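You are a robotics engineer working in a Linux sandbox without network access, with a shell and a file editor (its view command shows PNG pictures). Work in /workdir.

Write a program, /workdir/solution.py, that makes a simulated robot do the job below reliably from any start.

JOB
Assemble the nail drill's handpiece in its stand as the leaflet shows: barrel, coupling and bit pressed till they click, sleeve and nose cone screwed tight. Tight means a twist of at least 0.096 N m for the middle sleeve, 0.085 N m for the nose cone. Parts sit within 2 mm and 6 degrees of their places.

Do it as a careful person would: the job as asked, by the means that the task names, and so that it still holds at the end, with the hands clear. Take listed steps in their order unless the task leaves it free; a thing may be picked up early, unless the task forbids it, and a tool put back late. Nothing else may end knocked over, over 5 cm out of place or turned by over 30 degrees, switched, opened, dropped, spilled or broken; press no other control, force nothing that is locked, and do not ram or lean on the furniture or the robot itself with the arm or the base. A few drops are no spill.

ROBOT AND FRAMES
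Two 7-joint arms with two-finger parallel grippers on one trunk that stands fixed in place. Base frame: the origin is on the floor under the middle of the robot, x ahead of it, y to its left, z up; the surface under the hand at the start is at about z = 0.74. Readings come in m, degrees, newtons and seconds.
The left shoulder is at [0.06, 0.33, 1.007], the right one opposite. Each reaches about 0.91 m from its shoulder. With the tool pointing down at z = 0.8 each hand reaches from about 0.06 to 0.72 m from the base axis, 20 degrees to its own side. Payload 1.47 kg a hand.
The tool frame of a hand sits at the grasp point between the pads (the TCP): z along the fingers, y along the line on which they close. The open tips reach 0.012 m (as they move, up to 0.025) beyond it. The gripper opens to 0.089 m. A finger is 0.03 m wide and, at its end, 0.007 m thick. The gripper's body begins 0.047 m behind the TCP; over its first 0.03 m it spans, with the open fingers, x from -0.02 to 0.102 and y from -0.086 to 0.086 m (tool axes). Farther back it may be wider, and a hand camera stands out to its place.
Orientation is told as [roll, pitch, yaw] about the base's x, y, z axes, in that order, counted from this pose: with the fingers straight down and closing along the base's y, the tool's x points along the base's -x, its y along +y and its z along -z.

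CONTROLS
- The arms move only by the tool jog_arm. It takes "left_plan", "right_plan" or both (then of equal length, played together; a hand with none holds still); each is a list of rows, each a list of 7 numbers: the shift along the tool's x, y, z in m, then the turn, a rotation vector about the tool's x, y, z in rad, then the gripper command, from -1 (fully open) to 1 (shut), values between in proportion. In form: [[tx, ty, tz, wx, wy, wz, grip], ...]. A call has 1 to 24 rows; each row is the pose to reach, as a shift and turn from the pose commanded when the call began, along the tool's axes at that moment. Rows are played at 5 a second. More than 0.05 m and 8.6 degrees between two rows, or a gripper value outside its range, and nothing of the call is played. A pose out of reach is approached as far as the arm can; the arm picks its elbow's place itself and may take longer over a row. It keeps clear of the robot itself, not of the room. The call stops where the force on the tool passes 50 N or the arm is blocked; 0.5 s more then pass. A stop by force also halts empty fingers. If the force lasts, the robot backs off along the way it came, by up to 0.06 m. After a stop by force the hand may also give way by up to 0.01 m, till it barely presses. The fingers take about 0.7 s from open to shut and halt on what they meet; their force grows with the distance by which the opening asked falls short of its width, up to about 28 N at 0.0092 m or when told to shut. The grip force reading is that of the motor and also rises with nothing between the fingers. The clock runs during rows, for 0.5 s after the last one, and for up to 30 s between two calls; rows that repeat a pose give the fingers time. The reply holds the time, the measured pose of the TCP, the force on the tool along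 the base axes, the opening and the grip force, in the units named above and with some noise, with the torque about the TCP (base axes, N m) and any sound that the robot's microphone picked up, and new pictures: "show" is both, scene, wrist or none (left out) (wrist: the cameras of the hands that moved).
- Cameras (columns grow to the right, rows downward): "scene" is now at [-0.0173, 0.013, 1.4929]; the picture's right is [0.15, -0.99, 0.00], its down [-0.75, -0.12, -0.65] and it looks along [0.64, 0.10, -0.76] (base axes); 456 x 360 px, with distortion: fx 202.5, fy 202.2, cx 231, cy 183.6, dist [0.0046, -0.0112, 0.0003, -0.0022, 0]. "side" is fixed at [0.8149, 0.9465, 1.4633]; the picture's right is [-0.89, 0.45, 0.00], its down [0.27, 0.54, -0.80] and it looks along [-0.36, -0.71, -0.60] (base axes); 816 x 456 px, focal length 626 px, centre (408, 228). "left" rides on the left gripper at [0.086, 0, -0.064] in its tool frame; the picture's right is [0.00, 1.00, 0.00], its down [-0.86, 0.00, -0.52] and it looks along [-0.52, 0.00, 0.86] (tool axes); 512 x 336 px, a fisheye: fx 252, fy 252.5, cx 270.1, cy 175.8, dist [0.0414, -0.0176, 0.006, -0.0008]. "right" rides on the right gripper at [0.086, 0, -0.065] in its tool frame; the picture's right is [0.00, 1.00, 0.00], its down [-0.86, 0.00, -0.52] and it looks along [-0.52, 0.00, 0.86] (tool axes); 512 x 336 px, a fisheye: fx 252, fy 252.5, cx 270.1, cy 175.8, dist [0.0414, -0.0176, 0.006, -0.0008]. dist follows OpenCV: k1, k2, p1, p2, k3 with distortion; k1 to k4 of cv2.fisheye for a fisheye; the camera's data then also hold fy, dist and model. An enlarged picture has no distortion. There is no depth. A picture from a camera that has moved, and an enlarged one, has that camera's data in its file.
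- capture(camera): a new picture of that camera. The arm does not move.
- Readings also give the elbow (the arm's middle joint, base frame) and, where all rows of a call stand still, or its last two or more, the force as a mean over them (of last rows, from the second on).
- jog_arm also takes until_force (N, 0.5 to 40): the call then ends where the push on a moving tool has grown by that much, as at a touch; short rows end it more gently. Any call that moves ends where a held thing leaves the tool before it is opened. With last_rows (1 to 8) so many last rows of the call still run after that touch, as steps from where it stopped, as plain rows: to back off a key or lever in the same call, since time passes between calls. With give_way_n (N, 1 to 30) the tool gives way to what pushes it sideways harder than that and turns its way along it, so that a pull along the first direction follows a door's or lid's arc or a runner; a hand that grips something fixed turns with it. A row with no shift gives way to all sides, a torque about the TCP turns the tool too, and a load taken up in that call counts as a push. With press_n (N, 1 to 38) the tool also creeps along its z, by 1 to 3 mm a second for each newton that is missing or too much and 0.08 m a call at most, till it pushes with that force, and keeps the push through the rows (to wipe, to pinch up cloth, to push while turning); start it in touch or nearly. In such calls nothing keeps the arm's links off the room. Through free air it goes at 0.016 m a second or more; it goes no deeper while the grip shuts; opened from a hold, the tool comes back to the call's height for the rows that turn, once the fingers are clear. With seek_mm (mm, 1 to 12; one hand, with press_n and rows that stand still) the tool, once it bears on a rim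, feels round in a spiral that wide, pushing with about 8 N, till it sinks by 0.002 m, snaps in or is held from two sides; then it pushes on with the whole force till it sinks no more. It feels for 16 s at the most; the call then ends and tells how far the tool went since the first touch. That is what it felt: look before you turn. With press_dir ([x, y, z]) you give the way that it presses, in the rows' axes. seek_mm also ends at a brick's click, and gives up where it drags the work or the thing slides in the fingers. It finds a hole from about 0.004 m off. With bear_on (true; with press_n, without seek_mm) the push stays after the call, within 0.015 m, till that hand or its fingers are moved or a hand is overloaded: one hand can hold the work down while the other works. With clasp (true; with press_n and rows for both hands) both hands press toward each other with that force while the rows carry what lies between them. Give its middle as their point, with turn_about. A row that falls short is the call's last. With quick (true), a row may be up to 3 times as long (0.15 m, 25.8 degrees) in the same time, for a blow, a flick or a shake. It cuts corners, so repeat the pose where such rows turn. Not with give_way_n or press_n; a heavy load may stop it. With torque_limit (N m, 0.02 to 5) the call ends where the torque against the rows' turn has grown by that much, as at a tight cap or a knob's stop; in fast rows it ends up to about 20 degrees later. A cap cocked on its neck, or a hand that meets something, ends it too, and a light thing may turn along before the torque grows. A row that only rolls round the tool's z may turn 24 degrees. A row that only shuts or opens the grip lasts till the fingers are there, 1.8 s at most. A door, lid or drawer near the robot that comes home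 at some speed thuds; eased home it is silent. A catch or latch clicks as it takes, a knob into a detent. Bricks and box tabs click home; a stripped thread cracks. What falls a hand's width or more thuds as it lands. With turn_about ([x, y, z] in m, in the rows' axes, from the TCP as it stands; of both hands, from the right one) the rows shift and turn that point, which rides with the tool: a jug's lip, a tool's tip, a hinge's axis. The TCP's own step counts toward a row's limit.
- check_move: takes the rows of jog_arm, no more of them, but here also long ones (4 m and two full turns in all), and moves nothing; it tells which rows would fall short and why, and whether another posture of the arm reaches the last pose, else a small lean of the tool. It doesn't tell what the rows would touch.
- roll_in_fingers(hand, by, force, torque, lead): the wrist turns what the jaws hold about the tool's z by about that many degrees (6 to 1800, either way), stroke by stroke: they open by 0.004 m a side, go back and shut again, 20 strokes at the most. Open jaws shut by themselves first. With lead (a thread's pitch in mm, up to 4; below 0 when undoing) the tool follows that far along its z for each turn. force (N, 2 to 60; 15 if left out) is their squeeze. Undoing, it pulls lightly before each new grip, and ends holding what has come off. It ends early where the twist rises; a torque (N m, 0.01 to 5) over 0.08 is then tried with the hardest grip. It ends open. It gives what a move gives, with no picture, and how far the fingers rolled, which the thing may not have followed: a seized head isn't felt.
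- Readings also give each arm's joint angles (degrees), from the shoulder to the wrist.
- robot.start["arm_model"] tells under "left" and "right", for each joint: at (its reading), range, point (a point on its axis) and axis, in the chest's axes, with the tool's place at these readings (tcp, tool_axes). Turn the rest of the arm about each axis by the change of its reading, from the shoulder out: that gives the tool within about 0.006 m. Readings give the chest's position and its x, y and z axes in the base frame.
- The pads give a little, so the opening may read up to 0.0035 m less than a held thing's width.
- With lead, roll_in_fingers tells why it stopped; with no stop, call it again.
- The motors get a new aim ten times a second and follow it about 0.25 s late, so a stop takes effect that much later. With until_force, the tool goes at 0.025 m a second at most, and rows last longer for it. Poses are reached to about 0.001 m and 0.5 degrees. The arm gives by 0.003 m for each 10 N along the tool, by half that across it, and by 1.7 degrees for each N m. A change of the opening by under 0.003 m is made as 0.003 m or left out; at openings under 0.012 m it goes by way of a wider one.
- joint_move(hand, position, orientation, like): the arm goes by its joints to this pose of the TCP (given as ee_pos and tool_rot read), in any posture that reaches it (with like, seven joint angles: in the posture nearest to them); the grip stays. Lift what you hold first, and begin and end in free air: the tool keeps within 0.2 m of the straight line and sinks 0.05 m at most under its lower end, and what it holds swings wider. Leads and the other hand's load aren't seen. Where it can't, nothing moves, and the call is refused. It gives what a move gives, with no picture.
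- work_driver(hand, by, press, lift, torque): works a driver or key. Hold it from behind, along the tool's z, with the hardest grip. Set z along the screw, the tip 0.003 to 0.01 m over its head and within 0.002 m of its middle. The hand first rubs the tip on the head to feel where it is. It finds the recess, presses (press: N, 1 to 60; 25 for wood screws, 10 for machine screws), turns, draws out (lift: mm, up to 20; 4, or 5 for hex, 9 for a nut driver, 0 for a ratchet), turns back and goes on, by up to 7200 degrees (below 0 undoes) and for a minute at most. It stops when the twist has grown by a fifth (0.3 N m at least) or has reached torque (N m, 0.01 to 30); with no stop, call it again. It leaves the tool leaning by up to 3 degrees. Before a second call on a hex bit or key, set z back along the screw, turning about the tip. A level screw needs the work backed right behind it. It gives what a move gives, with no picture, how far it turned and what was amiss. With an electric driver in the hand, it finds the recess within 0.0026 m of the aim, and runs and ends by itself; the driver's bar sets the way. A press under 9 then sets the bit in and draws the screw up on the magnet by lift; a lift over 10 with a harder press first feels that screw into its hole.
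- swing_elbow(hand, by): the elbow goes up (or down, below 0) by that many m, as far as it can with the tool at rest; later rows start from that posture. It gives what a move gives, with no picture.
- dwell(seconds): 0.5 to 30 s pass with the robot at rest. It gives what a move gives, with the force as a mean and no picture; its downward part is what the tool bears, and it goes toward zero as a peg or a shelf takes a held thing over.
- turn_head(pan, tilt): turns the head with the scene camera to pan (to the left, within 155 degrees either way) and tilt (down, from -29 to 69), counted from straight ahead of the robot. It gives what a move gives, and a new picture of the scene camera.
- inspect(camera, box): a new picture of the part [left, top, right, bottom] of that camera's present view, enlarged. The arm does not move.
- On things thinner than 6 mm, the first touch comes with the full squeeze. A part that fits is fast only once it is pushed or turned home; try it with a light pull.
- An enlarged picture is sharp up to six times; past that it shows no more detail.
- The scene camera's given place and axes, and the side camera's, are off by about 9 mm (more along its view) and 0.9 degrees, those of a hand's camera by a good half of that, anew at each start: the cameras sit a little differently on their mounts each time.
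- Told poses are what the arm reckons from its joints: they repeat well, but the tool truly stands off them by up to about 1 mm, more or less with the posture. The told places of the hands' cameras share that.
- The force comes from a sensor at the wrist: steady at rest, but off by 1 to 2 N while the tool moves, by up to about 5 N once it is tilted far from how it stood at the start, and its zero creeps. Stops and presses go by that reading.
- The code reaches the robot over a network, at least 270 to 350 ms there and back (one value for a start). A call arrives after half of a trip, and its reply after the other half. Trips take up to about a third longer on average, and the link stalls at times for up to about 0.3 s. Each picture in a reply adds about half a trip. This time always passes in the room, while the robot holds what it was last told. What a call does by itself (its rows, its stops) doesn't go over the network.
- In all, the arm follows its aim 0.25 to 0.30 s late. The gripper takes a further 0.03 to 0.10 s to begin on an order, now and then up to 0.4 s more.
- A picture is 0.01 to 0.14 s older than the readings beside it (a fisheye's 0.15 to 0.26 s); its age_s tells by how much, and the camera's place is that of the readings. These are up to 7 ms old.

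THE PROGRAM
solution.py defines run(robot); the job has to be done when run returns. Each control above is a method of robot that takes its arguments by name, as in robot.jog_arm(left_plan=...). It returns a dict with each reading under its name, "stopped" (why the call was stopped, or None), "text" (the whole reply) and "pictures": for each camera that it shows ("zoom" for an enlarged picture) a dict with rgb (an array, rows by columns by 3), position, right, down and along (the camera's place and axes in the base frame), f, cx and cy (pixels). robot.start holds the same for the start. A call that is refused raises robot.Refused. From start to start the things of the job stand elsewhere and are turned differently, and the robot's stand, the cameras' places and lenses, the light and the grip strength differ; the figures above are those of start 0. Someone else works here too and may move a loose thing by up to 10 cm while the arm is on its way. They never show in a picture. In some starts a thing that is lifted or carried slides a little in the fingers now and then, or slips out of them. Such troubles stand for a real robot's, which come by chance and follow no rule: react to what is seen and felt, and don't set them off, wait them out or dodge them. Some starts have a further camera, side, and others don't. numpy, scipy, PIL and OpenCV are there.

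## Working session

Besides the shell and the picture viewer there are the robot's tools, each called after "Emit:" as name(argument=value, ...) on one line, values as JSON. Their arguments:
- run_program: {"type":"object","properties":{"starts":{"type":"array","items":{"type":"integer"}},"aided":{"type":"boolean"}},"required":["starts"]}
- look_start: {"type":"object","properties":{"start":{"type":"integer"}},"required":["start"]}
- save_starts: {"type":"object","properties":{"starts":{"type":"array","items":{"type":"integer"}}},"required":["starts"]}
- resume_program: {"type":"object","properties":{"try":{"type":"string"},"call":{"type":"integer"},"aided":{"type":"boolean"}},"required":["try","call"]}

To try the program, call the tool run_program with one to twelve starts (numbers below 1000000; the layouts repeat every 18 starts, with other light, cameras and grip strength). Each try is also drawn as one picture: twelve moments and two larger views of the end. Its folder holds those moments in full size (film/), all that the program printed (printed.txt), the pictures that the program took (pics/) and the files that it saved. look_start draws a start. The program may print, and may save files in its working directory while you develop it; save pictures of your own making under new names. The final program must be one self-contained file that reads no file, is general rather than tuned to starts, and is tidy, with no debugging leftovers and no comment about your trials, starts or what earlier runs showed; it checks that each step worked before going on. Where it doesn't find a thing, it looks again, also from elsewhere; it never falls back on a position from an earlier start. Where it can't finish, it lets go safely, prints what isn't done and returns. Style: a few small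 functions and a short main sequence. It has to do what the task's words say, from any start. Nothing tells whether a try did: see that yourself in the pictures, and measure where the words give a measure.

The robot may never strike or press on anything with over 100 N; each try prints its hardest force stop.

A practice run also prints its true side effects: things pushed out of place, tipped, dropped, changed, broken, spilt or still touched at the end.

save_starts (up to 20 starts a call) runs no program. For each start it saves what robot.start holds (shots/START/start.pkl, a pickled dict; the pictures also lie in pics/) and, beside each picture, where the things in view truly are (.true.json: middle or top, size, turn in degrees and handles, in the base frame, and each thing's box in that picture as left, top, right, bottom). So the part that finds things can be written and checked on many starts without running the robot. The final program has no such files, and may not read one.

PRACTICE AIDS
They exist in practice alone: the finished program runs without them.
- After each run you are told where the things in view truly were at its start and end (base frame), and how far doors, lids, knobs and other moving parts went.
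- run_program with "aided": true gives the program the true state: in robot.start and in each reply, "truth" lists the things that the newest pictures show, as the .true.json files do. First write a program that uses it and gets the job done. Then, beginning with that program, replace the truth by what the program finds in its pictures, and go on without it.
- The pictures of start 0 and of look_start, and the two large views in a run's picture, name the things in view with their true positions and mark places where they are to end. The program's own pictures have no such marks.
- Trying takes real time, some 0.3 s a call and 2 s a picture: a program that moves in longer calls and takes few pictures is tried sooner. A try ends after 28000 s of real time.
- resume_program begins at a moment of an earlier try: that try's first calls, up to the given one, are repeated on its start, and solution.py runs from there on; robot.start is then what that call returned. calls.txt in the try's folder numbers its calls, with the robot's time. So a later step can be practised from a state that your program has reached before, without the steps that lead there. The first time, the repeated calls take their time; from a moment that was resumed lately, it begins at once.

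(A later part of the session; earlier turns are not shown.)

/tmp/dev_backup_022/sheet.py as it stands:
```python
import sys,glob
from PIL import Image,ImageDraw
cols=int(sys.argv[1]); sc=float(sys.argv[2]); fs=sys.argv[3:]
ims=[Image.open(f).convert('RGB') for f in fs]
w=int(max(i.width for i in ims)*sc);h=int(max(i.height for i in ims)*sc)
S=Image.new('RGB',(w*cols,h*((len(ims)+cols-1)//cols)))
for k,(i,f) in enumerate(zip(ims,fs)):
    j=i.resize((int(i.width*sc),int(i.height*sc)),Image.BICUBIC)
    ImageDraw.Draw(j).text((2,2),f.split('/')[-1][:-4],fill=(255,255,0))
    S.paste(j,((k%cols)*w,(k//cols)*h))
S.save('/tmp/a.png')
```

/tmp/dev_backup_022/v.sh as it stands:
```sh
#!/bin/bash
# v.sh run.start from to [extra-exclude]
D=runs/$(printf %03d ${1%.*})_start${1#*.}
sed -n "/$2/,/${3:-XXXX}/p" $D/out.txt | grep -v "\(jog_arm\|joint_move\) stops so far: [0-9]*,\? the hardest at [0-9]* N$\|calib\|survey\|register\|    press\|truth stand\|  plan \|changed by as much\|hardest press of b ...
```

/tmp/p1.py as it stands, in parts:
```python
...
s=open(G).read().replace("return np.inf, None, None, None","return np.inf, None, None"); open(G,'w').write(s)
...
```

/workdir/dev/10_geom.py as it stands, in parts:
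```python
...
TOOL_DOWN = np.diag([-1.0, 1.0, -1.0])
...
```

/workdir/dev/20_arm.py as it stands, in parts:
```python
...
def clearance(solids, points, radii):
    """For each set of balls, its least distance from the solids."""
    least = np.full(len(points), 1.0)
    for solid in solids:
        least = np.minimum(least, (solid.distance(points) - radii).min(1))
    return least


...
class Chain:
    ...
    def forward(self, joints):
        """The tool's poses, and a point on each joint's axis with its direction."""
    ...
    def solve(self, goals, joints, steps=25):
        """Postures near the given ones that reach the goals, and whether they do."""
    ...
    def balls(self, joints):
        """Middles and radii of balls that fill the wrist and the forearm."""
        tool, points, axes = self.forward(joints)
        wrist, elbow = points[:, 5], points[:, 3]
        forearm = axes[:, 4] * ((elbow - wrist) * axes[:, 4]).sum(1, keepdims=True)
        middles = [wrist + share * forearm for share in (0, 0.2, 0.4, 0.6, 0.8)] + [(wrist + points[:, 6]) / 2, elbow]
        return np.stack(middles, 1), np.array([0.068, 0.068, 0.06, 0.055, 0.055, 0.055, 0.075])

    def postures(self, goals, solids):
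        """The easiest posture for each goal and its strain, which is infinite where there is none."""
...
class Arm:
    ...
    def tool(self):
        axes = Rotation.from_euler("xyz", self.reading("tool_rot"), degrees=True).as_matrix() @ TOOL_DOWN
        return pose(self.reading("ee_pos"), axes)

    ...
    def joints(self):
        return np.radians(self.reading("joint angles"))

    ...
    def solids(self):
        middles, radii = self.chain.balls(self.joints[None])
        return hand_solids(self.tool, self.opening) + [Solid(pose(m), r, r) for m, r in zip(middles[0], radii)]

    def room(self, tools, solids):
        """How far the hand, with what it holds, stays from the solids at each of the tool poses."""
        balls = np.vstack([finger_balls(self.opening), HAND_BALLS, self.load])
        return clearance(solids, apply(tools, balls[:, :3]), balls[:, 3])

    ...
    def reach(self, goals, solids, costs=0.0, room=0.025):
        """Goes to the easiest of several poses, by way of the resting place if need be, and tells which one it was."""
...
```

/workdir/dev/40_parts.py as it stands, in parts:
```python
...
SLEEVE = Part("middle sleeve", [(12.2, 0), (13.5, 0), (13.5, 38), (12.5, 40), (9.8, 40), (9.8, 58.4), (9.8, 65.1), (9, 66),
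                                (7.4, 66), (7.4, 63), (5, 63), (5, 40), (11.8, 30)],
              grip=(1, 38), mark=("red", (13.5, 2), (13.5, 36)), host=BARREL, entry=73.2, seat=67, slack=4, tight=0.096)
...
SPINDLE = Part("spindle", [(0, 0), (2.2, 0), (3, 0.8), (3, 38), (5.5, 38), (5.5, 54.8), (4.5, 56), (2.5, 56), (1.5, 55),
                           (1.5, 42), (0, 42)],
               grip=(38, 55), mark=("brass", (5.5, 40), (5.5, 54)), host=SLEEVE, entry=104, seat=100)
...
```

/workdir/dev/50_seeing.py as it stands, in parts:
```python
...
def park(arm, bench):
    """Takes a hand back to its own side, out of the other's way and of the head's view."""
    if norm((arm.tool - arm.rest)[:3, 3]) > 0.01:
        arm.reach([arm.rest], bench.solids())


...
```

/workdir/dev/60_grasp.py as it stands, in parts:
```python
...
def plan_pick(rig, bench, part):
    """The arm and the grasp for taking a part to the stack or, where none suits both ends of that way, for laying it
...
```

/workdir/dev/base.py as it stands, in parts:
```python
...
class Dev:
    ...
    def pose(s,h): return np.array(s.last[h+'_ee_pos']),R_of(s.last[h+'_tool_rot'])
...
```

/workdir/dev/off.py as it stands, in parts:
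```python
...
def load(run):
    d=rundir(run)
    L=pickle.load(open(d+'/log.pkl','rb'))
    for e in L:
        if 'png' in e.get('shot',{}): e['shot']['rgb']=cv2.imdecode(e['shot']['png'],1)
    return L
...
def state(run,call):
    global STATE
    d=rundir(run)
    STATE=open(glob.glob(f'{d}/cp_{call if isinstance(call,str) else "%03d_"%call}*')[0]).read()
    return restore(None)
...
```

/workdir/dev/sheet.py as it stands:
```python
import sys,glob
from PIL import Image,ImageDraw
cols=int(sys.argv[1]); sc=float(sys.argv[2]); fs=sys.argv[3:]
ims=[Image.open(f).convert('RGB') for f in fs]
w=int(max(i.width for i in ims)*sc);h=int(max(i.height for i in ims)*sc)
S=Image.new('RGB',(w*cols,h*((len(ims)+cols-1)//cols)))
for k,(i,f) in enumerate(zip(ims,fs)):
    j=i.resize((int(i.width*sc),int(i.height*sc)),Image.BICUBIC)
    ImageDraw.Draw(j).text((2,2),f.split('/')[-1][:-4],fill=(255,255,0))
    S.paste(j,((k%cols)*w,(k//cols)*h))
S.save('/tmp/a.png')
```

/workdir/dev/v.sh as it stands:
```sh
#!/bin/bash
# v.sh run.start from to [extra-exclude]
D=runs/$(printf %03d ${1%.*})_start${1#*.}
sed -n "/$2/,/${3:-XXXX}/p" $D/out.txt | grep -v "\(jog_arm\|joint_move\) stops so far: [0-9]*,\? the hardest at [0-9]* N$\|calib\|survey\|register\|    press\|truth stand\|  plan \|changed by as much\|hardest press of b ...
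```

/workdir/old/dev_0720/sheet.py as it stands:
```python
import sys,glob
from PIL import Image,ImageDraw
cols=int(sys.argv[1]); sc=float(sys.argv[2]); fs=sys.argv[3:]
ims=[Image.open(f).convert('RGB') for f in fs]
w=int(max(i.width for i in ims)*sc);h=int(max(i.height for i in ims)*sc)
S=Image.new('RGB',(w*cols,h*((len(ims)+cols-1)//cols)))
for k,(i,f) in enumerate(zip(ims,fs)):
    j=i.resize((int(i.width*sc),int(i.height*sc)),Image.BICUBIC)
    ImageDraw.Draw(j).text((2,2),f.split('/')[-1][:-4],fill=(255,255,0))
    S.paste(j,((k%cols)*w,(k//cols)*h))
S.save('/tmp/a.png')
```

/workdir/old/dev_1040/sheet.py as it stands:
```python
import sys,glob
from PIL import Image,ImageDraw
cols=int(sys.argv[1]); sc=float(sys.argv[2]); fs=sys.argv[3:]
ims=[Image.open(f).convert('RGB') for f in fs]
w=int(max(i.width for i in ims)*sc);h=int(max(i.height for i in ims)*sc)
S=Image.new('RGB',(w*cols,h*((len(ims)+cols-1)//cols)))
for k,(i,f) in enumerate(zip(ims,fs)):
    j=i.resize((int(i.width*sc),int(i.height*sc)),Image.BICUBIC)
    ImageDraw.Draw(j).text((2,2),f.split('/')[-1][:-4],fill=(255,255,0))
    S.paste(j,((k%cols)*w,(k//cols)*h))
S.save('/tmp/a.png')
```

```bash
cd /workdir; cat dev/45_scene.py dev/50_seeing.py
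```

```text
# ---------------------------------------------------------------- finding things in pictures

def placements(xs, ys, z, yaws=(0,)):
    poses = np.repeat([turn(UP, yaw) for yaw in yaws], len(xs) * len(ys), 0)
    poses[:, :3, 3] = np.tile(grid(xs, ys, [z]), (len(yaws), 1))
    return poses


def best_placement(view, feature, inside, outside, poses):
    """Of many poses, the one that best puts some points where a feature of the picture is high and others where it is low."""
    feature = cv2.GaussianBlur(feature.astype(np.float32), (0, 0), 1.5)
    high, low = (sample(feature, view.pixels(apply(poses, points))) for points in (inside, outside))
    return poses[np.sqrt(np.clip(high - low, 0, None) * (high * low != 0)).mean(1).argmax()]


def slid(view, part, where, reach):
    """The level shift of a pose, within some reach, that best suits a view, led by its score."""
    steps = np.arange(-reach, reach, 2 * MM)
    shifts = grid(steps, steps, *[[0]] * 4)
    match = Match(view, *part.outline(where, view.eye, count=120), part.middle(where))
    scores = match.sums(shifts, 4 * MM * np.eye(6)[:2]) / max(match.count, 20)
    return scores.max(), pose(shifts[scores.argmax(), :3]) @ where


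def cloth(view, scale):
    """The pixels of a heap of pink cloth, at a scale in pixels to the millimetre."""
    red, green, blue = np.moveaxis((view.rgb + 5) / view.white, 2, 0)
    mask = binary_fill_holes((red > 1.12 * green) & (blue > 1.02 * green)).astype(np.uint8)
    for operation, size in ((cv2.MORPH_CLOSE, 12), (cv2.MORPH_OPEN, 34), (cv2.MORPH_DILATE, 6)):
        mask = cv2.morphologyEx(mask, operation, disc(size * scale))
    return mask


def disc(size):
    return cv2.getStructuringElement(cv2.MORPH_ELLIPSE, (int(size) | 1,) * 2)


def white_in(view, bench):
    """The colour in which a camera sees white, judged from the board."""
    colours = view.colours(apply(bench.board, grid(*np.outer(BOARD[:2] - 0.01, np.linspace(-1, 1, 30)), [0])))
    return np.sqrt(3) * unit(np.median(unit(colours[colours.all(1)]), 0) / BOARD_TINT)


def read_scene(view, bench):
    """Places the board, the stand, the leaflet and any heap of cloth roughly, and tells whether their outlines are there."""
    red, _, blue = np.moveaxis(np.log(view.rgb + 5), 2, 0)
    xs, ys, yaws = np.arange(0.42, 0.8, 0.01), np.arange(-0.3, 0.35, 0.01), range(-20, 21, 4)
    board = best_placement(view, blue - red, rim(BOARD, -0.014), rim(BOARD, 0.014), placements(xs, ys, bench.table + 2 * BOARD[2], yaws))
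    board, board_score = fit_lines(BOARD_LINES, board, [view], 0.004, 1.5)
    leaflet = best_placement(view, blue, *(apply(LEAFLET_LEAN, rim(LEAFLET, gap)) for gap in (-0.012, 0.012)),
                             placements(xs[:25] - xs[0] + board[0, 3] + 0.08, ys, bench.table, yaws))
    leaflet, leaflet_score = fit_lines(LEAFLET_LINES, leaflet, [view], 0.006, 2)
    anchors = apply(board, grid(np.arange(-0.16, 0.17, 0.08), np.arange(-0.24, 0.25, 0.08), [STAND_FOOT]))
    stand = max((slid(view, STAND, pose(anchor), 0.045) for anchor in anchors), key=first)[1]
    stand, stand_score = fit(STAND, stand, [view], 0.003, rise=1e-4)
    say('  scene', board_score, leaflet_score, stand_score)
    if min(board_score, leaflet_score, stand_score) < 0.1:
        return False
    bench.board, bench.leaflet, bench.stand = board, leaflet, stand
    view.white = white_in(view, bench)
    ground, scale = view.ground(bench.table + 0.055), MM * view.focal / norm(board[:3, 3] - view.eye)
    depth = cv2.distanceTransform(cloth(view, scale) & (ground[..., 0] < 0.95), cv2.DIST_L2, 5)
    middle = ground.reshape(-1, 3)[depth.argmax()]
    radius = depth.max() * norm(middle - view.eye) / view.focal
    bench.clutter = [Solid(pose([*middle[:2], bench.table]), share * radius, height)
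                     for share, height in ((1, 0.04), (0.87, 0.07), (0.72, 0.1), (0.55, 0.13)) if radius > 0.04]
    return True


def lumps(view, bench, hand):
    """Places in a view from above where edges of all directions meet that no known thing accounts for,
    each with its strength. Thin bright lettering is rubbed out first."""
    ground, middle = view.ground(bench.table + 0.018), len(view.rgb) // 2
    scale = MM * view.focal / norm(ground[middle, middle] - view.eye)
    rubbed = cv2.morphologyEx(view.rgb, cv2.MORPH_OPEN, disc(3.6 * scale))
    vectors = edge_vectors(np.where((view.rgb - rubbed).min(2, keepdims=True) > 0.5 * np.ptp(view.rgb - rubbed, axis=2)[..., None],
                                    rubbed, view.rgb))
    vectors /= (norm(vectors, axis=2) + 5)[..., None]
    known = [solid for solid in bench.things() if solid not in bench.clutter]
    known += [Solid(pose(corner), 4 * MM, 9 * MM) for corner in apply(bench.board, rim(BOARD, 0, 1))]
    vectors[view.cover(known, 2.5 * MM) | view.cover(hand, 6 * MM) | (cloth(view, scale) > 0)] = 0
    mixed = (cv2.GaussianBlur(norm(vectors, axis=2), (0, 0), 8 * scale)
             - norm(cv2.GaussianBlur(vectors, (0, 0), 8 * scale), axis=2)).astype(np.float32)
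    peaks = (mixed == cv2.dilate(mixed, np.ones((int(25 * scale),) * 2))) & (mixed > 0.12)
    peaks &= (ground[..., 0] > 0.3) & (abs(ground[..., 1]) < 0.62)
    return sorted(zip(mixed[peaks], ground[peaks]), key=first, reverse=True)


def resting(part, axis, floor):
    """A part's pose with its middle over a point of the floor and its lowest edge on that."""
    radii, heights = part.section.T
    lowest = (heights * axis[2] - radii * norm(axis[:2])).min()
    return along(floor - lowest * UP - axis * [1, 1, 0] * part.length / 2, axis)


def flipped(part, where):
    return where @ pose([0, 0, part.length]) @ turn([1, 0, 0], 180)


def judged(bench, part, where, views, shift, tilt, apparent):
    """A part's pose fitted to the views, led by a score for its outline and its colour."""
    blinds = [solid for solid in bench.things(part) if solid.distance(part.middle(where)) < 0.06]
    where, score = fit(part, where, views, shift, tilt, blinds=blinds, apparent=apparent, rounds=18)
    return score * part.likeness(where, views, blinds), part, where


def weight(guess):
    """A guess's score, favouring a large part over a small one that fits a piece of it."""
    score, part, _ = guess
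    return score * (part.length + 2 * part.radius) ** 0.25


def guesses(bench, part, view, place):
    """The likeliest poses in one view of a part near a place: standing, lying, leaning, or on its holder."""
    floor, short = bench.floor(place), part.length < 0.035
    lying = [apply(turn(np.cross(view.eye - place, axis), dip), axis)
             for axis in map(heading, range(0, 360, 12 if short else 6)) for dip in (-18, 0, 18)]
    leaning = [heading(azimuth, 62) for azimuth in range(0, 360, 45) if short]
    starts = []
    for axes, reach, count in (([UP, -UP], 0.03, 2), (lying, part.length / 2 + 0.012, 4), (leaning, 0.025, 1)):
        found = sorted((slid(view, part, resting(part, axis, floor), reach) for axis in axes), key=first)[-60:]
        found.sort(key=lambda guess: guess[0] * part.likeness(guess[1], [view], []))
        starts += [where for _, where in found[-count:]]
    if norm(bench.holder(part) - floor) < 0.03:
        starts += [pose(bench.holder(part) + rise * MM * UP) for rise in (0, HOLDERS[part][3])]
    return [judged(bench, part, where, [view], 0.007, 14, 0.0015) for where in starts]


def sinking(bench, part, where):
    """How far a part seems to sink into the table or the board."""
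    return max(0, -min(solid.distance(apply(where, rings(part.section, 30))).min() for solid in bench.surfaces()))


def right_way_round(where, view):
    """Above zero if the end of the coupling that a view shows has the bore that a pose has there, wide or narrow.
    The wide one is darker than its mouth nearly all round."""
    facing = unit(view.eye - where[:3, 3]) @ where[:3, 2]
    middles = grid(*[np.arange(-1.2, 1.3, 0.4)] * 2, [17 if facing > 0 else 1])[:, None]
    bore, mouth = (sample(view.rgb[..., 1], view.pixels(apply(where, MM * (middles + rings([(radius, 0)], 24))))) + 9
                   for radius in (2.8, 4.4))
    return facing ** 3 * (np.percentile(np.log(mouth / bore), 35, axis=1).max() - 0.5)


def confirmed(bench, found, views):
    """The best of the guesses, either way round and at any depth along the first view's line of sight."""
    def likely(guess):
        return weight(guess) * np.clip(1.3 - sinking(bench, *guess[1:]) / 0.008, 0.3, 1)

    found, tried = sorted(found, key=weight), []
    rivals = {guess[1]: guess for guess in found[:-2] if guess[1] is not found[-1][1]}
    for _, part, where in found[-2:] + sorted(rivals.values(), key=weight)[-2:]:
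        sight = unit(part.middle(where) - views[0].eye)
        tried += [judged(bench, part, pose(depth * sight) @ start, views, 0.004, 8, 0.002)
                  for start in (where, flipped(part, where)) for depth in (-0.008, 0, 0.008)]
    _, part, where = max(tried, key=likely)
    fine = [judged(bench, part, start, views, 0.0007, 2, 0.0005) for start in (where, flipped(part, where)) * 2]
    confirmed.tried = tried + fine
    score, part, where = max(fine, key=likely)
    if part is COUPLING and sum(right_way_round(where, view) for view in views) < 0:
        where = flipped(part, where)
    return score, part, where


# ---------------------------------------------------------------- looking

def park(arm, bench):
    """Takes a hand back to its own side, out of the other's way and of the head's view."""
    if norm((arm.tool - arm.rest)[:3, 3]) > 0.01:
        arm.reach([arm.rest], bench.solids())


def aim(arm, bench, target, directions, distance, costs=0.0, subject=None, headroom=0.0):
    """Points a hand's camera at a target from the easiest of some directions that leave the view of it free."""
    rays = target + np.array(directions)[:, None] * np.linspace(0.025, distance, 40)[:, None]
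    free = clearance(bench.things(subject) + arm.other.solids(), rays, 0.0)
    costs = costs + np.clip(3 - free / 0.005, 0, 9)
    goals = np.array([arm.looks(target, direction, distance) for direction in directions])
    arm.reach(goals.reshape(-1, 4, 4), bench.solids() + [bench.layer(headroom)], np.repeat(costs, goals.shape[1]), room=0.015)


def look(arm, bench, target, directions, distance, size, costs=0.0, subject=None):
    """A picture of a target, taken from over the height of any part that has not been found yet."""
    park(arm.other, bench)
    aim(arm, bench, target, directions, distance, costs, subject, headroom=0.07)
    return arm.picture(target, size)


def look_down(arm, bench, target, size):
    return look(arm, bench, target, [heading(azimuth, 76) for azimuth in (180, 135, 225)], 1.15 * size, size)


def overview(rig, bench):
    """Reads the layout of the table with the head's camera."""
    for arm in rig.arms:
        park(arm, bench)
    for pan in (0, 15, -15):
        shot = rig.call("turn_head", pan=pan, tilt=48)["pictures"]["scene"]
        bounds = View(shot).pixels([(0.55, 0.6, bench.table), (0.55, -0.6, bench.table), (0.3, 0, bench.table), (1.05, 0, 1.05)])
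        box = np.clip([bounds.min(0), bounds.max(0)], 0, shot["rgb"].shape[1::-1]).astype(int).ravel().tolist()
        if read_scene(View(rig.call("inspect", camera="scene", box=box)["pictures"]["zoom"]), bench):
            return
    raise Trouble("the lesson board, the stand and the leaflet were not all seen")


def calibrate(rig, bench):
    """Finds how the hands' cameras sit on their mounts, and where the stand is, from views all round the stand."""
    def misfits(guess):
        seen = np.array([tool @ twist(guess[6 * hand:]) @ stand for hand, tool, stand in sightings])
        return np.r_[(seen[:, :3, 3] - guess[12:]).ravel() / (0.6 * MM), seen[:, :2, 2].ravel() / 0.003,
                     guess[:12] / np.repeat([0.005, 0.009] * 2, 3)]

    sightings = []
    for hand, arm in enumerate(rig.arms):
        count = 0
        for azimuth, elevation, distance in ((0, 70, 0.3), (90, 45, 0.22), (20, 42, 0.2), (60, 28, 0.23), (0, 21, 0.26)):
            directions = [heading(180 - arm.side * (azimuth + off), elevation + up) for up in (0, 8) for off in (0, -12, 12)]
            view = look(arm, bench, STAND.middle(bench.stand), directions, distance, 0.16 if count else 0.32, [0, 0.5, 0.5, 2, 2, 2], STAND)
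            rough = bench.stand if count else slid(view, STAND, bench.stand, 0.11)[1]
            where, score = max((fit(STAND, rough, [view], shift, 0.6, blinds=bench.stack(STAND), rounds=21)
                                for shift in (0.003, 0.006, 0.012)), key=last)
            say('  calib', arm.name, azimuth, elevation, where[:3, 3], score)
            if score > 0.25:
                sightings.append((hand, arm.tool, inverse(arm.tool @ arm.mount_error) @ where))
                solution = least_squares(misfits, np.r_[np.zeros(12), where[:3, 3]], loss="soft_l1", x_scale=0.005).x
                arm.mount_error, bench.stand, count = twist(solution[6 * hand:]), pose(solution[12:]), count + 1
        if count < 4:
            raise Trouble("the stand was not seen well enough")
    rig.left.mount_error = twist(solution)
    say('  calibrated', solution, abs(misfits(solution)[:3 * len(sightings)] * 0.6).max())


def get_bearings(rig, bench):
    """Finds the stand, the board and the leaflet: roughly with the head, then closely with each hand."""
    TAG[0] = 'scene'
    overview(rig, bench)
    TAG[0] = 'calib'
    before, views = bench.stand, []
    calibrate(rig, bench)
    error = bench.stand @ inverse(before)
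    bench.table, bench.board, bench.leaflet = bench.table + error[2, 3], error @ bench.board, error @ bench.leaflet
    bench.clutter = [Solid(error @ solid.where, *solid.half) for solid in bench.clutter]
    TAG[0] = 'board'
    for arm in rig.arms[::-1]:
        views.append(look_down(arm, bench, apply(bench.board, [0.04, arm.side * 0.17, 0]), 0.3))
        arm.white = white_in(views[-1], bench)
        say('  white', arm.white)
    bench.board = fit_lines(BOARD_LINES, bench.board, views, 0.003, 0.8)[0]
    bench.leaflet = fit_lines(LEAFLET_LINES, bench.leaflet, views, 0.004, 1)[0]


def nearer(rig, place):
    return rig.left if place[1] > 0 else rig.right


def close_look(arm, bench, target, directions, size, costs=0.0, subject=None):
    """A picture of a loose part, in which cloth and the known things count for nothing."""
    view = look(arm, bench, target, directions, 0.2, size, costs, subject)
    known = [solid for solid in bench.things()[1:] if solid not in bench.clutter and max(solid.half) > 5 * MM]
    view.ignored = view.cover(known, MM) | (cloth(view, MM * view.focal / 0.2) > 0)
    return view


def examine(arm, bench, place):
    """Tells from two close views which part is at a place, if any, and notes its pose."""
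    TAG[0] = 'examine'; NOTE.update(place=place, loose={p.name: w for p, w in bench.loose.items()})
    view = close_look(arm, bench, place, [heading(azimuth, 58) for azimuth in range(0, 360, 30)], 0.14)
    found = [guess for part in LEAFLET_ORDER if part not in bench.fitted for guess in guesses(bench, part, view, place)]
    score, part, where = max(found, key=weight)
    say('  examine', arm.name, place, part.name, score)
    if score < 0.16:
        return
    sides = np.array([heading(azimuth, elevation) for azimuth in range(0, 360, 30) for elevation in (32, 44)])
    costs = 8 * (sides @ unit(view.eye - place)) ** 4 + 4 * sides[:, 2] + 3 * (1 - abs(sides @ where[:3, 2])) * (part is COUPLING)
    TAG[0] = 'second'
    score, part, where = confirmed(bench, found, [view, close_look(arm, bench, part.middle(where), sides, 0.1, costs, part)])
    tell_found(score, part, where, confirmed.tried)
    if score > (0.35 if part in bench.loose else part.clear):
        where = flipped(part, where) if part is RING and where[2, 2] < 0 else where
        bench.loose[part] = pose(sinking(bench, part, where) * UP) @ where
        bench.clutter = [solid for solid in bench.clutter if solid.distance(part.middle(where)) > 0.025]


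def loosen(arm, bench, part):
    """Notes how a part that sits wrongly on the stack lies there, so that it will be taken off again."""
    where = pose(bench.on_axis(bench.fitted.pop(part)))
    views = [close_look(arm, bench, part.middle(where), [heading(180 - arm.side * (azimuth + off), elevation) for off in (0, -15, 15)], 0.1)
             for azimuth, elevation in ((0, 55), (80, 25))]
    score, _, seen = confirmed(bench, [(1, part, where)], views)
    say('  loosen', score, (seen - where)[:3, 3] * 1e3, seen[:3, 2])
    if score > 0.19:
        bench.loose[part] = seen
    else:
        bench.lose(part, where[:3, 3])


def survey(rig, bench, stations, least):
    """The places, strongest first, where pictures from over some stations show something unknown."""
    for station in stations:
        arm = nearer(rig, station)
        TAG[0] = 'survey'; NOTE.update(loose={p.name: w for p, w in bench.loose.items()})
        with contextlib.suppress(Trouble):
            found = lumps(look_down(arm, bench, station, 0.28), bench, hand_solids(arm.tool, arm.opening))
            say('  survey', station, [round(float(s), 2) for s, _ in found[:8]])
            yield from (place for strength, place in found if strength > least)


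def leads(rig, bench, wanted):
    """Where to look for parts: where they last were, round the board, on their holders, and all over the table."""
    latest = [bench.lost[part] for part in wanted if part in bench.lost]
    close = apply(bench.board, [(x * side, y, 0) for y, side in ((-0.33, 1), (-0.11, -1), (0.11, 1), (0.33, -1)) for x in (-0.1, 0.1)])
    wide = grid([0.42, 0.6, 0.78], np.arange(-0.5, 0.51, 0.2), [bench.table])
    if latest:
        close, wide = (sorted(stations, key=lambda station: norm(station - latest[0])) for stations in (close, wide))
    yield from latest
    yield from survey(rig, bench, latest, 0.19)
    yield from survey(rig, bench, close, 0.27)
    yield from (bench.holder(part) + 0.015 * UP for part in wanted if part not in bench.loose)
    yield from survey(rig, bench, wide, 0.2)


def search(rig, bench, wanted):
    """Looks until the wanted parts are found or no place is left to look at."""
    tried = []
    for place in leads(rig, bench, wanted):
        known = [solid for part, where in bench.loose.items() for solid in part.solids(where)]
        if clearance(known, place[None, None], 0)[0] > 0.008 and sum(norm(place - other) < 0.015 for other in tried) < 2:
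            tried.append(place)
            with contextlib.suppress(Trouble):
                examine(nearer(rig, place), bench, place)
        if all(part in bench.loose for part in wanted):
            return
```

```bash
cd /workdir; W=150 dev/v.sh 24.12 "done ball\|done bearing" "XXXX" | head -30; echo ------; W=150 dev/v.sh 24.17 "done coupling" "XXXX" | head -20; grep -n "plan" runs/024_start17/out.txt | tail -6; cat /tmp/r7.py
```

```text
== checkpoint 413 done bearing t 1020.9
grasp right 0.02 [[0.219 -0.138 -0.966] [-0.005 0.003 0.067]] direct
TROUBLE the right hand cannot get there
truth spindle [0.692 -0.215 0.777] yaw -90.0 tilt 0 [0.749 0.805]
grasp right 0.02 [[0.191 -0.174 -0.966] [-0.004 0.004 0.067]] direct
TROUBLE the right hand cannot get there
truth spindle [0.692 -0.215 0.777] yaw -90.0 tilt 0 [0.749 0.805]
TROUBLE the right hand cannot get there
truth spindle [0.692 -0.215 0.777] yaw -90.0 tilt 0 [0.749 0.805]
grasp right 0.02 [[0.256 0.035 -0.966] [-0.005 -0.001 0.067]] direct
TROUBLE the right hand cannot get there
truth spindle [0.692 -0.215 0.777] yaw -90.0 tilt 0 [0.749 0.805]
grasp right 0.02 [[0.158 -0.205 -0.966] [-0.003 0.004 0.067]] direct
TROUBLE the right hand cannot get there
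truth spindle [0.692 -0.215 0.777] yaw -90.0 tilt 0 [0.749 0.805]
TROUBLE the right hand cannot get there
truth spindle [0.692 -0.215 0.777] yaw -90.0 tilt 0 [0.749 0.805]
grasp right 0.02 [[0.259 -0.01 -0.966] [-0.005 0.0 0.067]] direct
TROUBLE the right hand cannot get there
truth spindle [0.692 -0.215 0.777] yaw -90.0 tilt 0 [0.749 0.805]
grasp right 0.02 [[0.239 -0.098 -0.966] [-0.005 0.002 0.067]] direct
TROUBLE the right hand cannot get there
truth spindle [0.692 -0.215 0.777] yaw -90.0 tilt 0 [0.749 0.805]
TROUBLE the right hand cannot get there
truth spindle [0.692 -0.215 0.777] yaw -90.0 tilt 0 [0.749 0.805]
grasp right 0.02 [[0.158 -0.205 -0.966] [-0.003 0.004 0.067]] direct
TROUBLE the right hand cannot get there
truth spindle [0.692 -0.215 0.777] yaw -90.0 tilt 0 [0.749 0.805]
------
== checkpoint 291 done coupling t 698.2
grasp left 0.036 [[-0.178 -0.923 -0.342] [0.004 0.021 0.03]] direct
TROUBLE the left hand cannot get there
truth middle sleeve [0.674 0.123 0.763] yaw -88.0 tilt 90 [0.743 0.782]
grasp left 0.036 [[-0.178 -0.923 -0.342] [0.004 0.021 0.03]] direct
TROUBLE the left hand cannot get there
truth middle sleeve [0.674 0.123 0.763] yaw -88.0 tilt 90 [0.743 0.782]
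grasp left 0.036 [[-0.178 -0.923 -0.342] [0.004 0.021 0.03]] direct
TROUBLE the left hand cannot get there
truth middle sleeve [0.674 0.123 0.763] yaw -88.0 tilt 90 [0.743 0.782]
grasp left 0.036 [[-0.178 -0.923 -0.342] [0.004 0.021 0.03]] direct
TROUBLE the left hand cannot get there
truth middle sleeve [0.674 0.123 0.763] yaw -88.0 tilt 90 [0.743 0.782]
grasp left 0.036 [[-0.178 -0.923 -0.342] [0.004 0.021 0.03]] direct
TROUBLE the left hand cannot get there
truth middle sleeve [0.674 0.123 0.763] yaw -88.0 tilt 90 [0.743 0.782]
grasp left 0.036 [[-0.178 -0.923 -0.342] [0.004 0.021 0.03]] direct
TROUBLE the left hand cannot get there
truth middle sleeve [0.674 0.123 0.763] yaw -88.0 tilt 90 [0.743 0.782]
grasp left 0.036 [[-0.178 -0.923 -0.342] [0.004 0.021 0.03]] direct
206:1469   plan left 0 3.5479
207:1470   plan right 0 4.6
222:1550   plan left 0 3.6122
223:1551   plan right 0 4.6409
227:1561   plan left 0 3.587
228:1562   plan right 0 4.7648
exec(open('/workdir/dev/off.py').read())
def setup(run,cp,n,part):
    L=load(run); rig,bench,_=state(run,cp); J=pickle.load(open(rundir(run)+'/jogs.pkl','rb'))
    e=[e for e in L if e['n']<=n][-1]
    for a in rig.arms:
        T=e['tools'][a.name]; jl=[j for j in J if j[0]==a.name and j[1]<=e['n']][-1]
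        q=jl[9] if norm(jl[5]-T)<0.01 else a.chain.postures(T[None],bench.solids())[0][0]
        print(a.name,norm(jl[5]-T)<0.01,T[:3,3],T[:3,2],np.degrees(q).round())
        rig.readings.update({a.name+'_ee_pos':T[:3,3],a.name+'_tool_rot':Rotation.from_matrix(T[:3,:3]@TOOL_DOWN).as_euler('xyz',degrees=True),a.name+'_joint angles':np.degrees(q),a.name+'_width':e['widths'][a.name]})
    bench.loose.pop(part); h=getattr(rig,e['note']['arm']); take_hold(h,part,e['note']['where'])
    return rig,bench,h
Arm.jog=lambda *a,**k:None
Arm.swing=lambda *a,**k:None
_t=Arm.travel
def tr(self,goal,joints,solids):
    try: _t(self,goal,joints,solids); print(' ok',np.degrees(joints).round(),goal[:3,3])
    except Trouble: print(' no',np.degrees(joints).round(),goal[:3,3]); raise
Arm.travel=tr
for run,cp,n,part in (('22.7','*done_barrel',195,MOTOR),('22.10','*done_middle',416,BEARING)):
    rig,bench,h=setup(run,cp,n,part)
    for k in range(2):
        try: watch(h.other,bench,part)
        except Trouble as t: print(t)
```

```bash
cd /workdir; cat > /tmp/r12.py <<'EOF'
exec(open('/workdir/dev/off.py').read())
def setq(rig,a,q):
    T=a.chain.forward(q[None])[0][0]
    rig.readings.update({a.name+'_ee_pos':T[:3,3],a.name+'_tool_rot':Rotation.from_matrix(T[:3,:3]@TOOL_DOWN).as_euler('xyz',degrees=True),a.name+'_joint angles':np.degrees(q)})
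def jog(self,*goals,opening=None,**k):
    if opening is not None: self.rig.readings[self.name+'_width']=opening
    if goals:
        q,ok=self.chain.solve(goals[-1][None],self.joints[None]); setq(self.rig,self,q[0])
    return dict(stopped=None)
def swing(self,q): setq(self.rig,self,q)
Arm.jog=jog; Arm.swing=swing
if __name__=='__main__':
  for run,cp,part in (('24.12','*done_bearing',SPINDLE),('24.17','*done_coupling',SLEEVE)):
    rig,bench,_=state(run,cp)
    arm,(tool,opening),docks=plan_pick(rig,bench,part)
    above=tool@pose([0,0,-0.06])
    print(arm.name,'other',arm.other.tool[:3,3], 'self',arm.tool[:3,3])
    try: park(arm.other,bench); print('parked')
    except Trouble as t: print('park',t)
    arm.jog(opening=opening)
    S=bench.solids()+arm.other.solids()
    q,st=arm.chain.postures(above[None],S); print(st,np.degrees(q).round(), 'room',arm.room(above[None],S), arm.chain.postures(tool[None],bench.solids(part)))
    print('armclear',[ (i,round(float(clearance([s],*arm.chain.balls(q))[0]),3)) for i,s in enumerate(S) if clearance([s],*arm.chain.balls(q))[0]<0.05])
    print('room',[ (i,round(float(arm.room(above[None],[s])[0]),4),s.half) for i,s in enumerate(S) if arm.room(above[None],[s])[0]<0.01])
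    try: arm.reach([above],bench.solids(),room=0); print('ok')
    except Trouble as t: print(t)
EOF
python3 /tmp/r12.py
```

```text
  plan left 0 3.3586
  plan right 0 2.974
right other [0.6894 0.0742 0.9372] self [ 0.6852 -0.0545  0.9333]
parked
[0.0684] [[  4.  25.   6. 104.   2.  37. -17.]] room [0.042] (array([[ 0.1322,  0.5802,  0.0396,  1.7723,  0.0752,  0.5378, -0.3271]]), array([0.0965]))
armclear []
room []
the right hand cannot get there
  plan left 0 3.7317
  plan right 0 4.7503
left other [ 0.6787 -0.1292  0.9121] self [0.33   0.4197 0.9999]
parked
[inf] [[ 10.  75.   9.  19.   5. 102.  14.]] room [0.0411] (array([[0.188 , 1.1555, 0.1046, 0.7675, 0.1547, 1.5094, 0.2116]]), array([0.7433]))
armclear []
room []
the left hand cannot get there
```

```bash
cd /workdir; cat > /tmp/r12b.py <<'EOF'
__name__='x'
exec(open('/tmp/r12.py').read())
rig,bench,_=state('24.12','*done_bearing'); part=SPINDLE
arm,(tool,opening),docks=plan_pick(rig,bench,part)
goal=tool@pose([0,0,-0.06]); park(arm.other,bench); arm.jog(opening=opening); self=arm
solids=bench.solids()+arm.other.solids()
for goal in (goal,arm.rest):
  joints=arm.chain.postures(goal[None],solids)[0][0]
  ends = np.array([self.tool, goal]); print(np.degrees(self.joints),self.tool[:3,2], self.room(ends,solids))
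  for up, back in ((0, 0), (0.04, 0), (0.09, 0.02), (0.15, 0.06), (0.22, 0.1), (0.26, 0.2)):
    raised = ends.copy()
    raised[:, 2, 3] = np.maximum(ends[:, 2, 3], ends[:, 2, 3].min() + up)
    raised[:, 0, 3] -= np.clip(ends[:, 0, 3] - 0.4, 0, back)
    postures, reached = self.chain.solve(raised, np.array([self.joints, joints]))
    path = np.linspace(*postures, 30)
    rises = np.concatenate([np.linspace(end, top, 8) for end, top in zip(ends, raised)])
    print(up,reached,self.room(self.chain.forward(path)[0], solids).min(),clearance(solids, *self.chain.balls(path)).min(),self.room(rises, solids).min())
print(np.degrees(arm.chain.limits))
EOF
python3 /tmp/r12b.py
```

```text
  plan left 0 3.3586
  plan right 0 2.974
[ 23.9  65.2   1.2  20.6  -2.   98.  -20.9] [-0.0542 -0.042  -0.9976] [0.0165 0.042 ]
0 [ True  True] 0.01074459772691911 0.12519957035356916 0.016532674225112794
0.04 [ True  True] 0.01653369620907081 0.15272332183449777 0.016532674225112794
0.09 [False  True] 0.037573542228090784 0.20141755279427548 0.016532674225112794
0.15 [False  True] 0.04274937483525131 0.19369716998413283 0.016532674225112794
0.22 [False  True] 0.11816561813038912 0.2482515940472853 0.016532674225112794
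0.26 [False  True] 0.09637269444068416 0.2035038309358735 0.016532674225112794
[ 23.9  65.2   1.2  20.6  -2.   98.  -20.9] [-0.0542 -0.042  -0.9976] [0.0165 0.2251]
0 [ True  True] 0.01653369620907081 0.18773990586600192 0.016532674225112794
0.04 [False  True] 0.053954555531065373 0.2245044015032805 0.016532674225112794
0.09 [False  True] 0.10248863413497716 0.25863846274545516 0.016532674225112794
0.15 [False  True] 0.16424732758654143 0.30623805574232693 0.016532674225112794
0.22 [False  True] 0.2269563458028671 0.35681998966269074 0.016532674225112794
0.26 [False  True] 0.2027963564225132 0.29193194397255534 0.016532674225112794
[[-175.  175.]
 [-116.  118.]
 [-175.  175.]
 [  -3.  181.]
 [-175.  175.]
 [ -95.  178.]
 [-175.  175.]]
```

```bash
cd /workdir; grep -n "calib\|scene" runs/024_start5/out.txt | cut -c1-200 | sed -E 's/([0-9]\.[0-9]{4})[0-9]+/\1/g' | head -40; W=170 dev/v.sh 24.5 "checkpoint.*searched" "XXXX" | head -40; ls runs/024_start5/*.jpg | head -30
```

```text
1:  12   scene 0.3869 0.4321 0.4205
2:  16   calib left 0 70 [0.6246, 0.037, 0.7547] 0.4906
3:  19   calib left 90 45 [0.6109, 0.0327, 0.7514] 0.7213
4:  24   calib left 20 42 [0.6173, 0.033, 0.7525] 0.7767
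5:  29   calib left 60 28 [0.6177, 0.0332, 0.752] 0.7688
6:  34   calib left 0 21 [0.6172, 0.0328, 0.7518] 0.7951
7:  43   calib right 0 70 [0.6168, 0.0309, 0.7515] 0.4997
8:  47   calib right 90 45 [0.6177, 0.0345, 0.7518] 0.66
9:  51   calib right 20 42 [0.6181, 0.034, 0.7521] 0.7245
10:  56   calib right 60 28 [0.618, 0.0333, 0.7525] 0.7077
11:  63   calib right 0 21 [0.6174, 0.0328, 0.7514] 0.7776
12:  63   calibrated [-0.0002, 0.007, -0.0009, -0.0039, -0.0099, -0.0024, 0.0004, -0.0006, -0.0004, -0.0088, 0.0097, -0.0007, 0.6177, 0.0332, 0.7523] 0.817
86:1068   calib left 0 70 [0.5248, -0.0365, 0.7607] 0.0538
87:1071   calib left 90 45 [0.6186, 0.034, 0.7553] 0.1757
88:1075   calib left 20 42 [0.6176, 0.0325, 0.7513] 0.3545
89:1081   calib left 60 28 [0.6123, 0.0288, 0.7517] 0.4272
90:1088   calib left 0 21 [0.6185, 0.033, 0.7507] 0.719
122:1277   calib left 0 70 [0.5529, 0.1473, 0.7445] 0.0843
123:1281   calib left 90 45 [0.6176, 0.0344, 0.7545] 0.1759
124:1285   calib left 20 42 [0.6181, 0.0323, 0.7509] 0.3481
125:1290   calib left 60 28 [0.6121, 0.0293, 0.7512] 0.4211
126:1297   calib left 0 21 [0.6175, 0.0341, 0.7505] 0.7074
== checkpoint 121 searched t 355.2
grasp left 0.03 [[0.478 -0.878 0.0] [-0.011 0.02 0.044]] direct
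last look 0.616 [-0.125 -0.001 -0.185] 0.068
at grasp [-0.032 0.888 -0.042] [0.4 0.9 0.5] None
closed 0.025 27.8 [0.6 0.7 0.7]
!refused a part slipped out of the fingers
TROUBLE a part slipped out of the fingers
truth barrel [0.79 0.264 0.778] yaw -11.0 tilt 90 [0.761 0.794]
examine left [0.790 0.263 0.755] motor 0.352
#141 found nose cone 0.15 alt 0.12 flip 0.11 err 474.2 tilt 68/0 [0.805 0.244 0.758] [-0.5 0.78 0.37]
examine left [0.691 0.200 0.758] spindle 0.378
#149 found spindle 0.15 alt 0.18 flip 0.07 err 382.2 tilt 105/0 [0.692 0.215 0.759] [-0.09 -0.96 -0.26]
examine left [0.801 0.240 0.758] barrel 0.760
#157 found barrel 0.47 alt 0.34 flip 0.18 err 2.9 tilt 90/89 [0.804 0.21 0.754] [-0.22 -0.98 -0.0]
grasp left 0.03 [[0.558 -0.788 0.259] [-0.012 0.016 -0.006]] staged
last look 0.741 [-1.311 1.183 1.258] 0.647
at grasp [-0.269 -0.089 0.183] [0.6 0.7 0.3] None
closed 0.025 27.7 [0.0 1.2 1.2]
lifted 0.025 [0.0 0.5 -0.1]
put down [-0.720 -1.21 0.491] [1.1 0.8 0.9]
examine right [0.431 -0.000 0.755] barrel 0.544
#180 found barrel 0.59 alt 0.20 flip 0.26 err 0.6 tilt 90/91 [0.432 -0.003 0.753] [-1.0 0.01 -0.01]
grasp left 0.035 [[0.353 0.791 -0.5] [-0.007 -0.016 0.054]] direct
last look 0.561 [-0.251 -0.162 -0.586] 0.398
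at grasp [-0.828 0.229 0.102] [0.4 0.4 0.2] None
closed 0.025 27.7 [0.0 0.8 0.7]
lifted 0.025 [0.0 0.7 -0.1]
!refused joint_move was refused: it found no way 
!refused joint_move was refused: it found no way 
TROUBLE the stand is not where it was
truth barrel [0.617 0.034 0.839] yaw 15.0 tilt 0 [0.809 0.869]
put down [0.101 0.246 -0.765] [0.0 0.9 3.1]
TROUBLE the stand was not seen well enough
truth barrel [0.432 0.001 0.753] yaw -29.0 tilt 91 [0.734 0.772]
examine left [0.432 0.000 0.755] barrel 0.517
#234 found barrel 0.41 alt 0.16 flip 0.20 err 0.2 tilt 90/91 [0.432 0.001 0.753] [-0.5 -0.87 -0.01]
grasp left 0.035 [[-0.03 -0.866 -0.5] [0.001 0.018 0.054]] direct
last look 0.597 [0.801 -0.674 -0.606] 0.177
at grasp [0.276 0.403 -0.452] [0.6 0.2 0.5] None
closed 0.025 28.0 [0.8 0.4 0.4]
runs/024_start5/d_128_pick_barrel.jpg
runs/024_start5/d_162_pick_barrel.jpg
runs/024_start5/d_185_pick_barrel.jpg
runs/024_start5/d_200_insert_barrel.jpg
runs/024_start5/d_239_pick_barrel.jpg
runs/024_start5/d_252_insert_barrel.jpg
runs/024_start5/d_275_pick_barrel.jpg
runs/024_start5/d_289_insert_barrel.jpg
runs/024_start5/d_328_pick_barrel.jpg
runs/024_start5/d_342_insert_barrel.jpg
runs/024_start5/d_365_pick_barrel.jpg
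runs/024_start5/d_378_insert_barrel.jpg
runs/024_start5/d_404_pick_barrel.jpg
runs/024_start5/d_416_insert_barrel.jpg
```

```bash
cd /workdir; grep -n "register" runs/024_start5/out.txt | cut -c1-200 | sed -E 's/([0-9]\.[0-9]{3})[0-9]+/\1/g' | head -20; rm -f /tmp/a.png; python3 dev/sheet.py 3 0.7 runs/024_start5/d_200_insert_barrel.jpg runs/024_start5/d_252_insert_barrel.jpg runs/024_start5/d_289_insert_barrel.jpg; ls runs/024_start5 | head -50
```

```text
82:1036     register stand 0.062 [5.903, 2.895, 4.739] 0.165 from -65 1
102:1157     register stand 0.038 [6.829, 2.431, 3.94] 0.006 from -69 -2
117:1249     register stand 0.047 [9.093, 3.175, 5.218] 0.114 from -70 -2
139:1359     register stand 0.045 [8.835, 3.123, 5.508] 0.041 from -70 -2
152:1451     register stand 0.036 [7.107, 2.530, 4.341] 0.130 from -70 -2
169:1567     register stand 0.136 [0.481, -0.239, -0.435] 0.025 from 64 -1
calls.txt
cp_121_searched.txt
d_128_pick_barrel.jpg
d_162_pick_barrel.jpg
d_185_pick_barrel.jpg
d_200_insert_barrel.jpg
d_239_pick_barrel.jpg
d_252_insert_barrel.jpg
d_275_pick_barrel.jpg
d_289_insert_barrel.jpg
d_328_pick_barrel.jpg
d_342_insert_barrel.jpg
d_365_pick_barrel.jpg
d_378_insert_barrel.jpg
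d_404_pick_barrel.jpg
d_416_insert_barrel.jpg
film
film.png
jogs.pkl
log.pkl
out.txt
pics
printed.txt
solution.py
```

View /tmp/a.png

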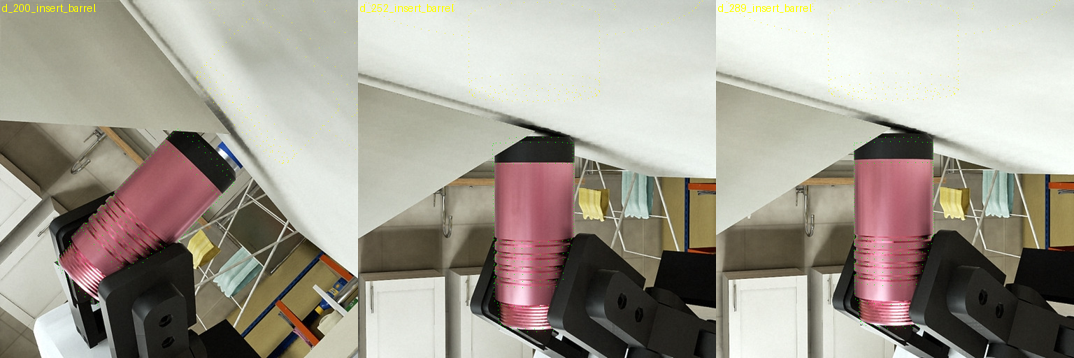

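```bash
cd /workdir; ls runs/024_start5/pics | head -5; ls runs/024_start5/film; ls shots | head -30; python3 - <<'EOF'
import json,glob
for d in sorted(glob.glob('/workdir/shots/*'),key=lambda s:int(s.split('/')[-1])):
    names=set()
    for f in glob.glob(d+'/**/*.true.json',recursive=True):
        j=json.load(open(f)); j=j if isinstance(j,list) else j.get('things',j)
        for t in j: names.add(t['name'])
    print(d.split('/')[-1], sorted(n for n in names if n not in ('handpiece barrel','drill motor','shaft coupling','middle sleeve','ball bearing','chuck spindle','lock ring','nose cone','carbide barrel bit','handpiece stand')))
EOF
```

```text
000_left.json
000_left.png
000_right.json
000_right.png
000_scene.json
00_0s.png
01_40s.png
02_70s.png
03_122s.png
04_168s.png
05_269s.png
06_334s.png
07_465s.png
08_575s.png
09_787s.png
10_921s.png
11_1039s.png
0
1
10
11
12
13
14
15
16
17
2
3
4
5
6
7
8
9
0 ['handpiece lesson board', 'pink t-shirt']
1 ['handpiece lesson board']
2 ['handpiece lesson board']
3 ['handpiece lesson board', 'pink t-shirt']
4 ['handpiece lesson board']
5 ['handpiece lesson board', 'leaflet', 'pink t-shirt']
6 ['handpiece lesson board']
7 ['handpiece lesson board', 'pink t-shirt']
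8 []
9 ['handpiece lesson board', 'pink t-shirt']
10 ['handpiece lesson board', 'leaflet']
11 ['handpiece lesson board']
12 ['handpiece lesson board']
13 ['handpiece lesson board']
14 ['handpiece lesson board', 'pink t-shirt']
15 ['handpiece lesson board']
16 ['handpiece lesson board']
17 ['handpiece lesson board']
```

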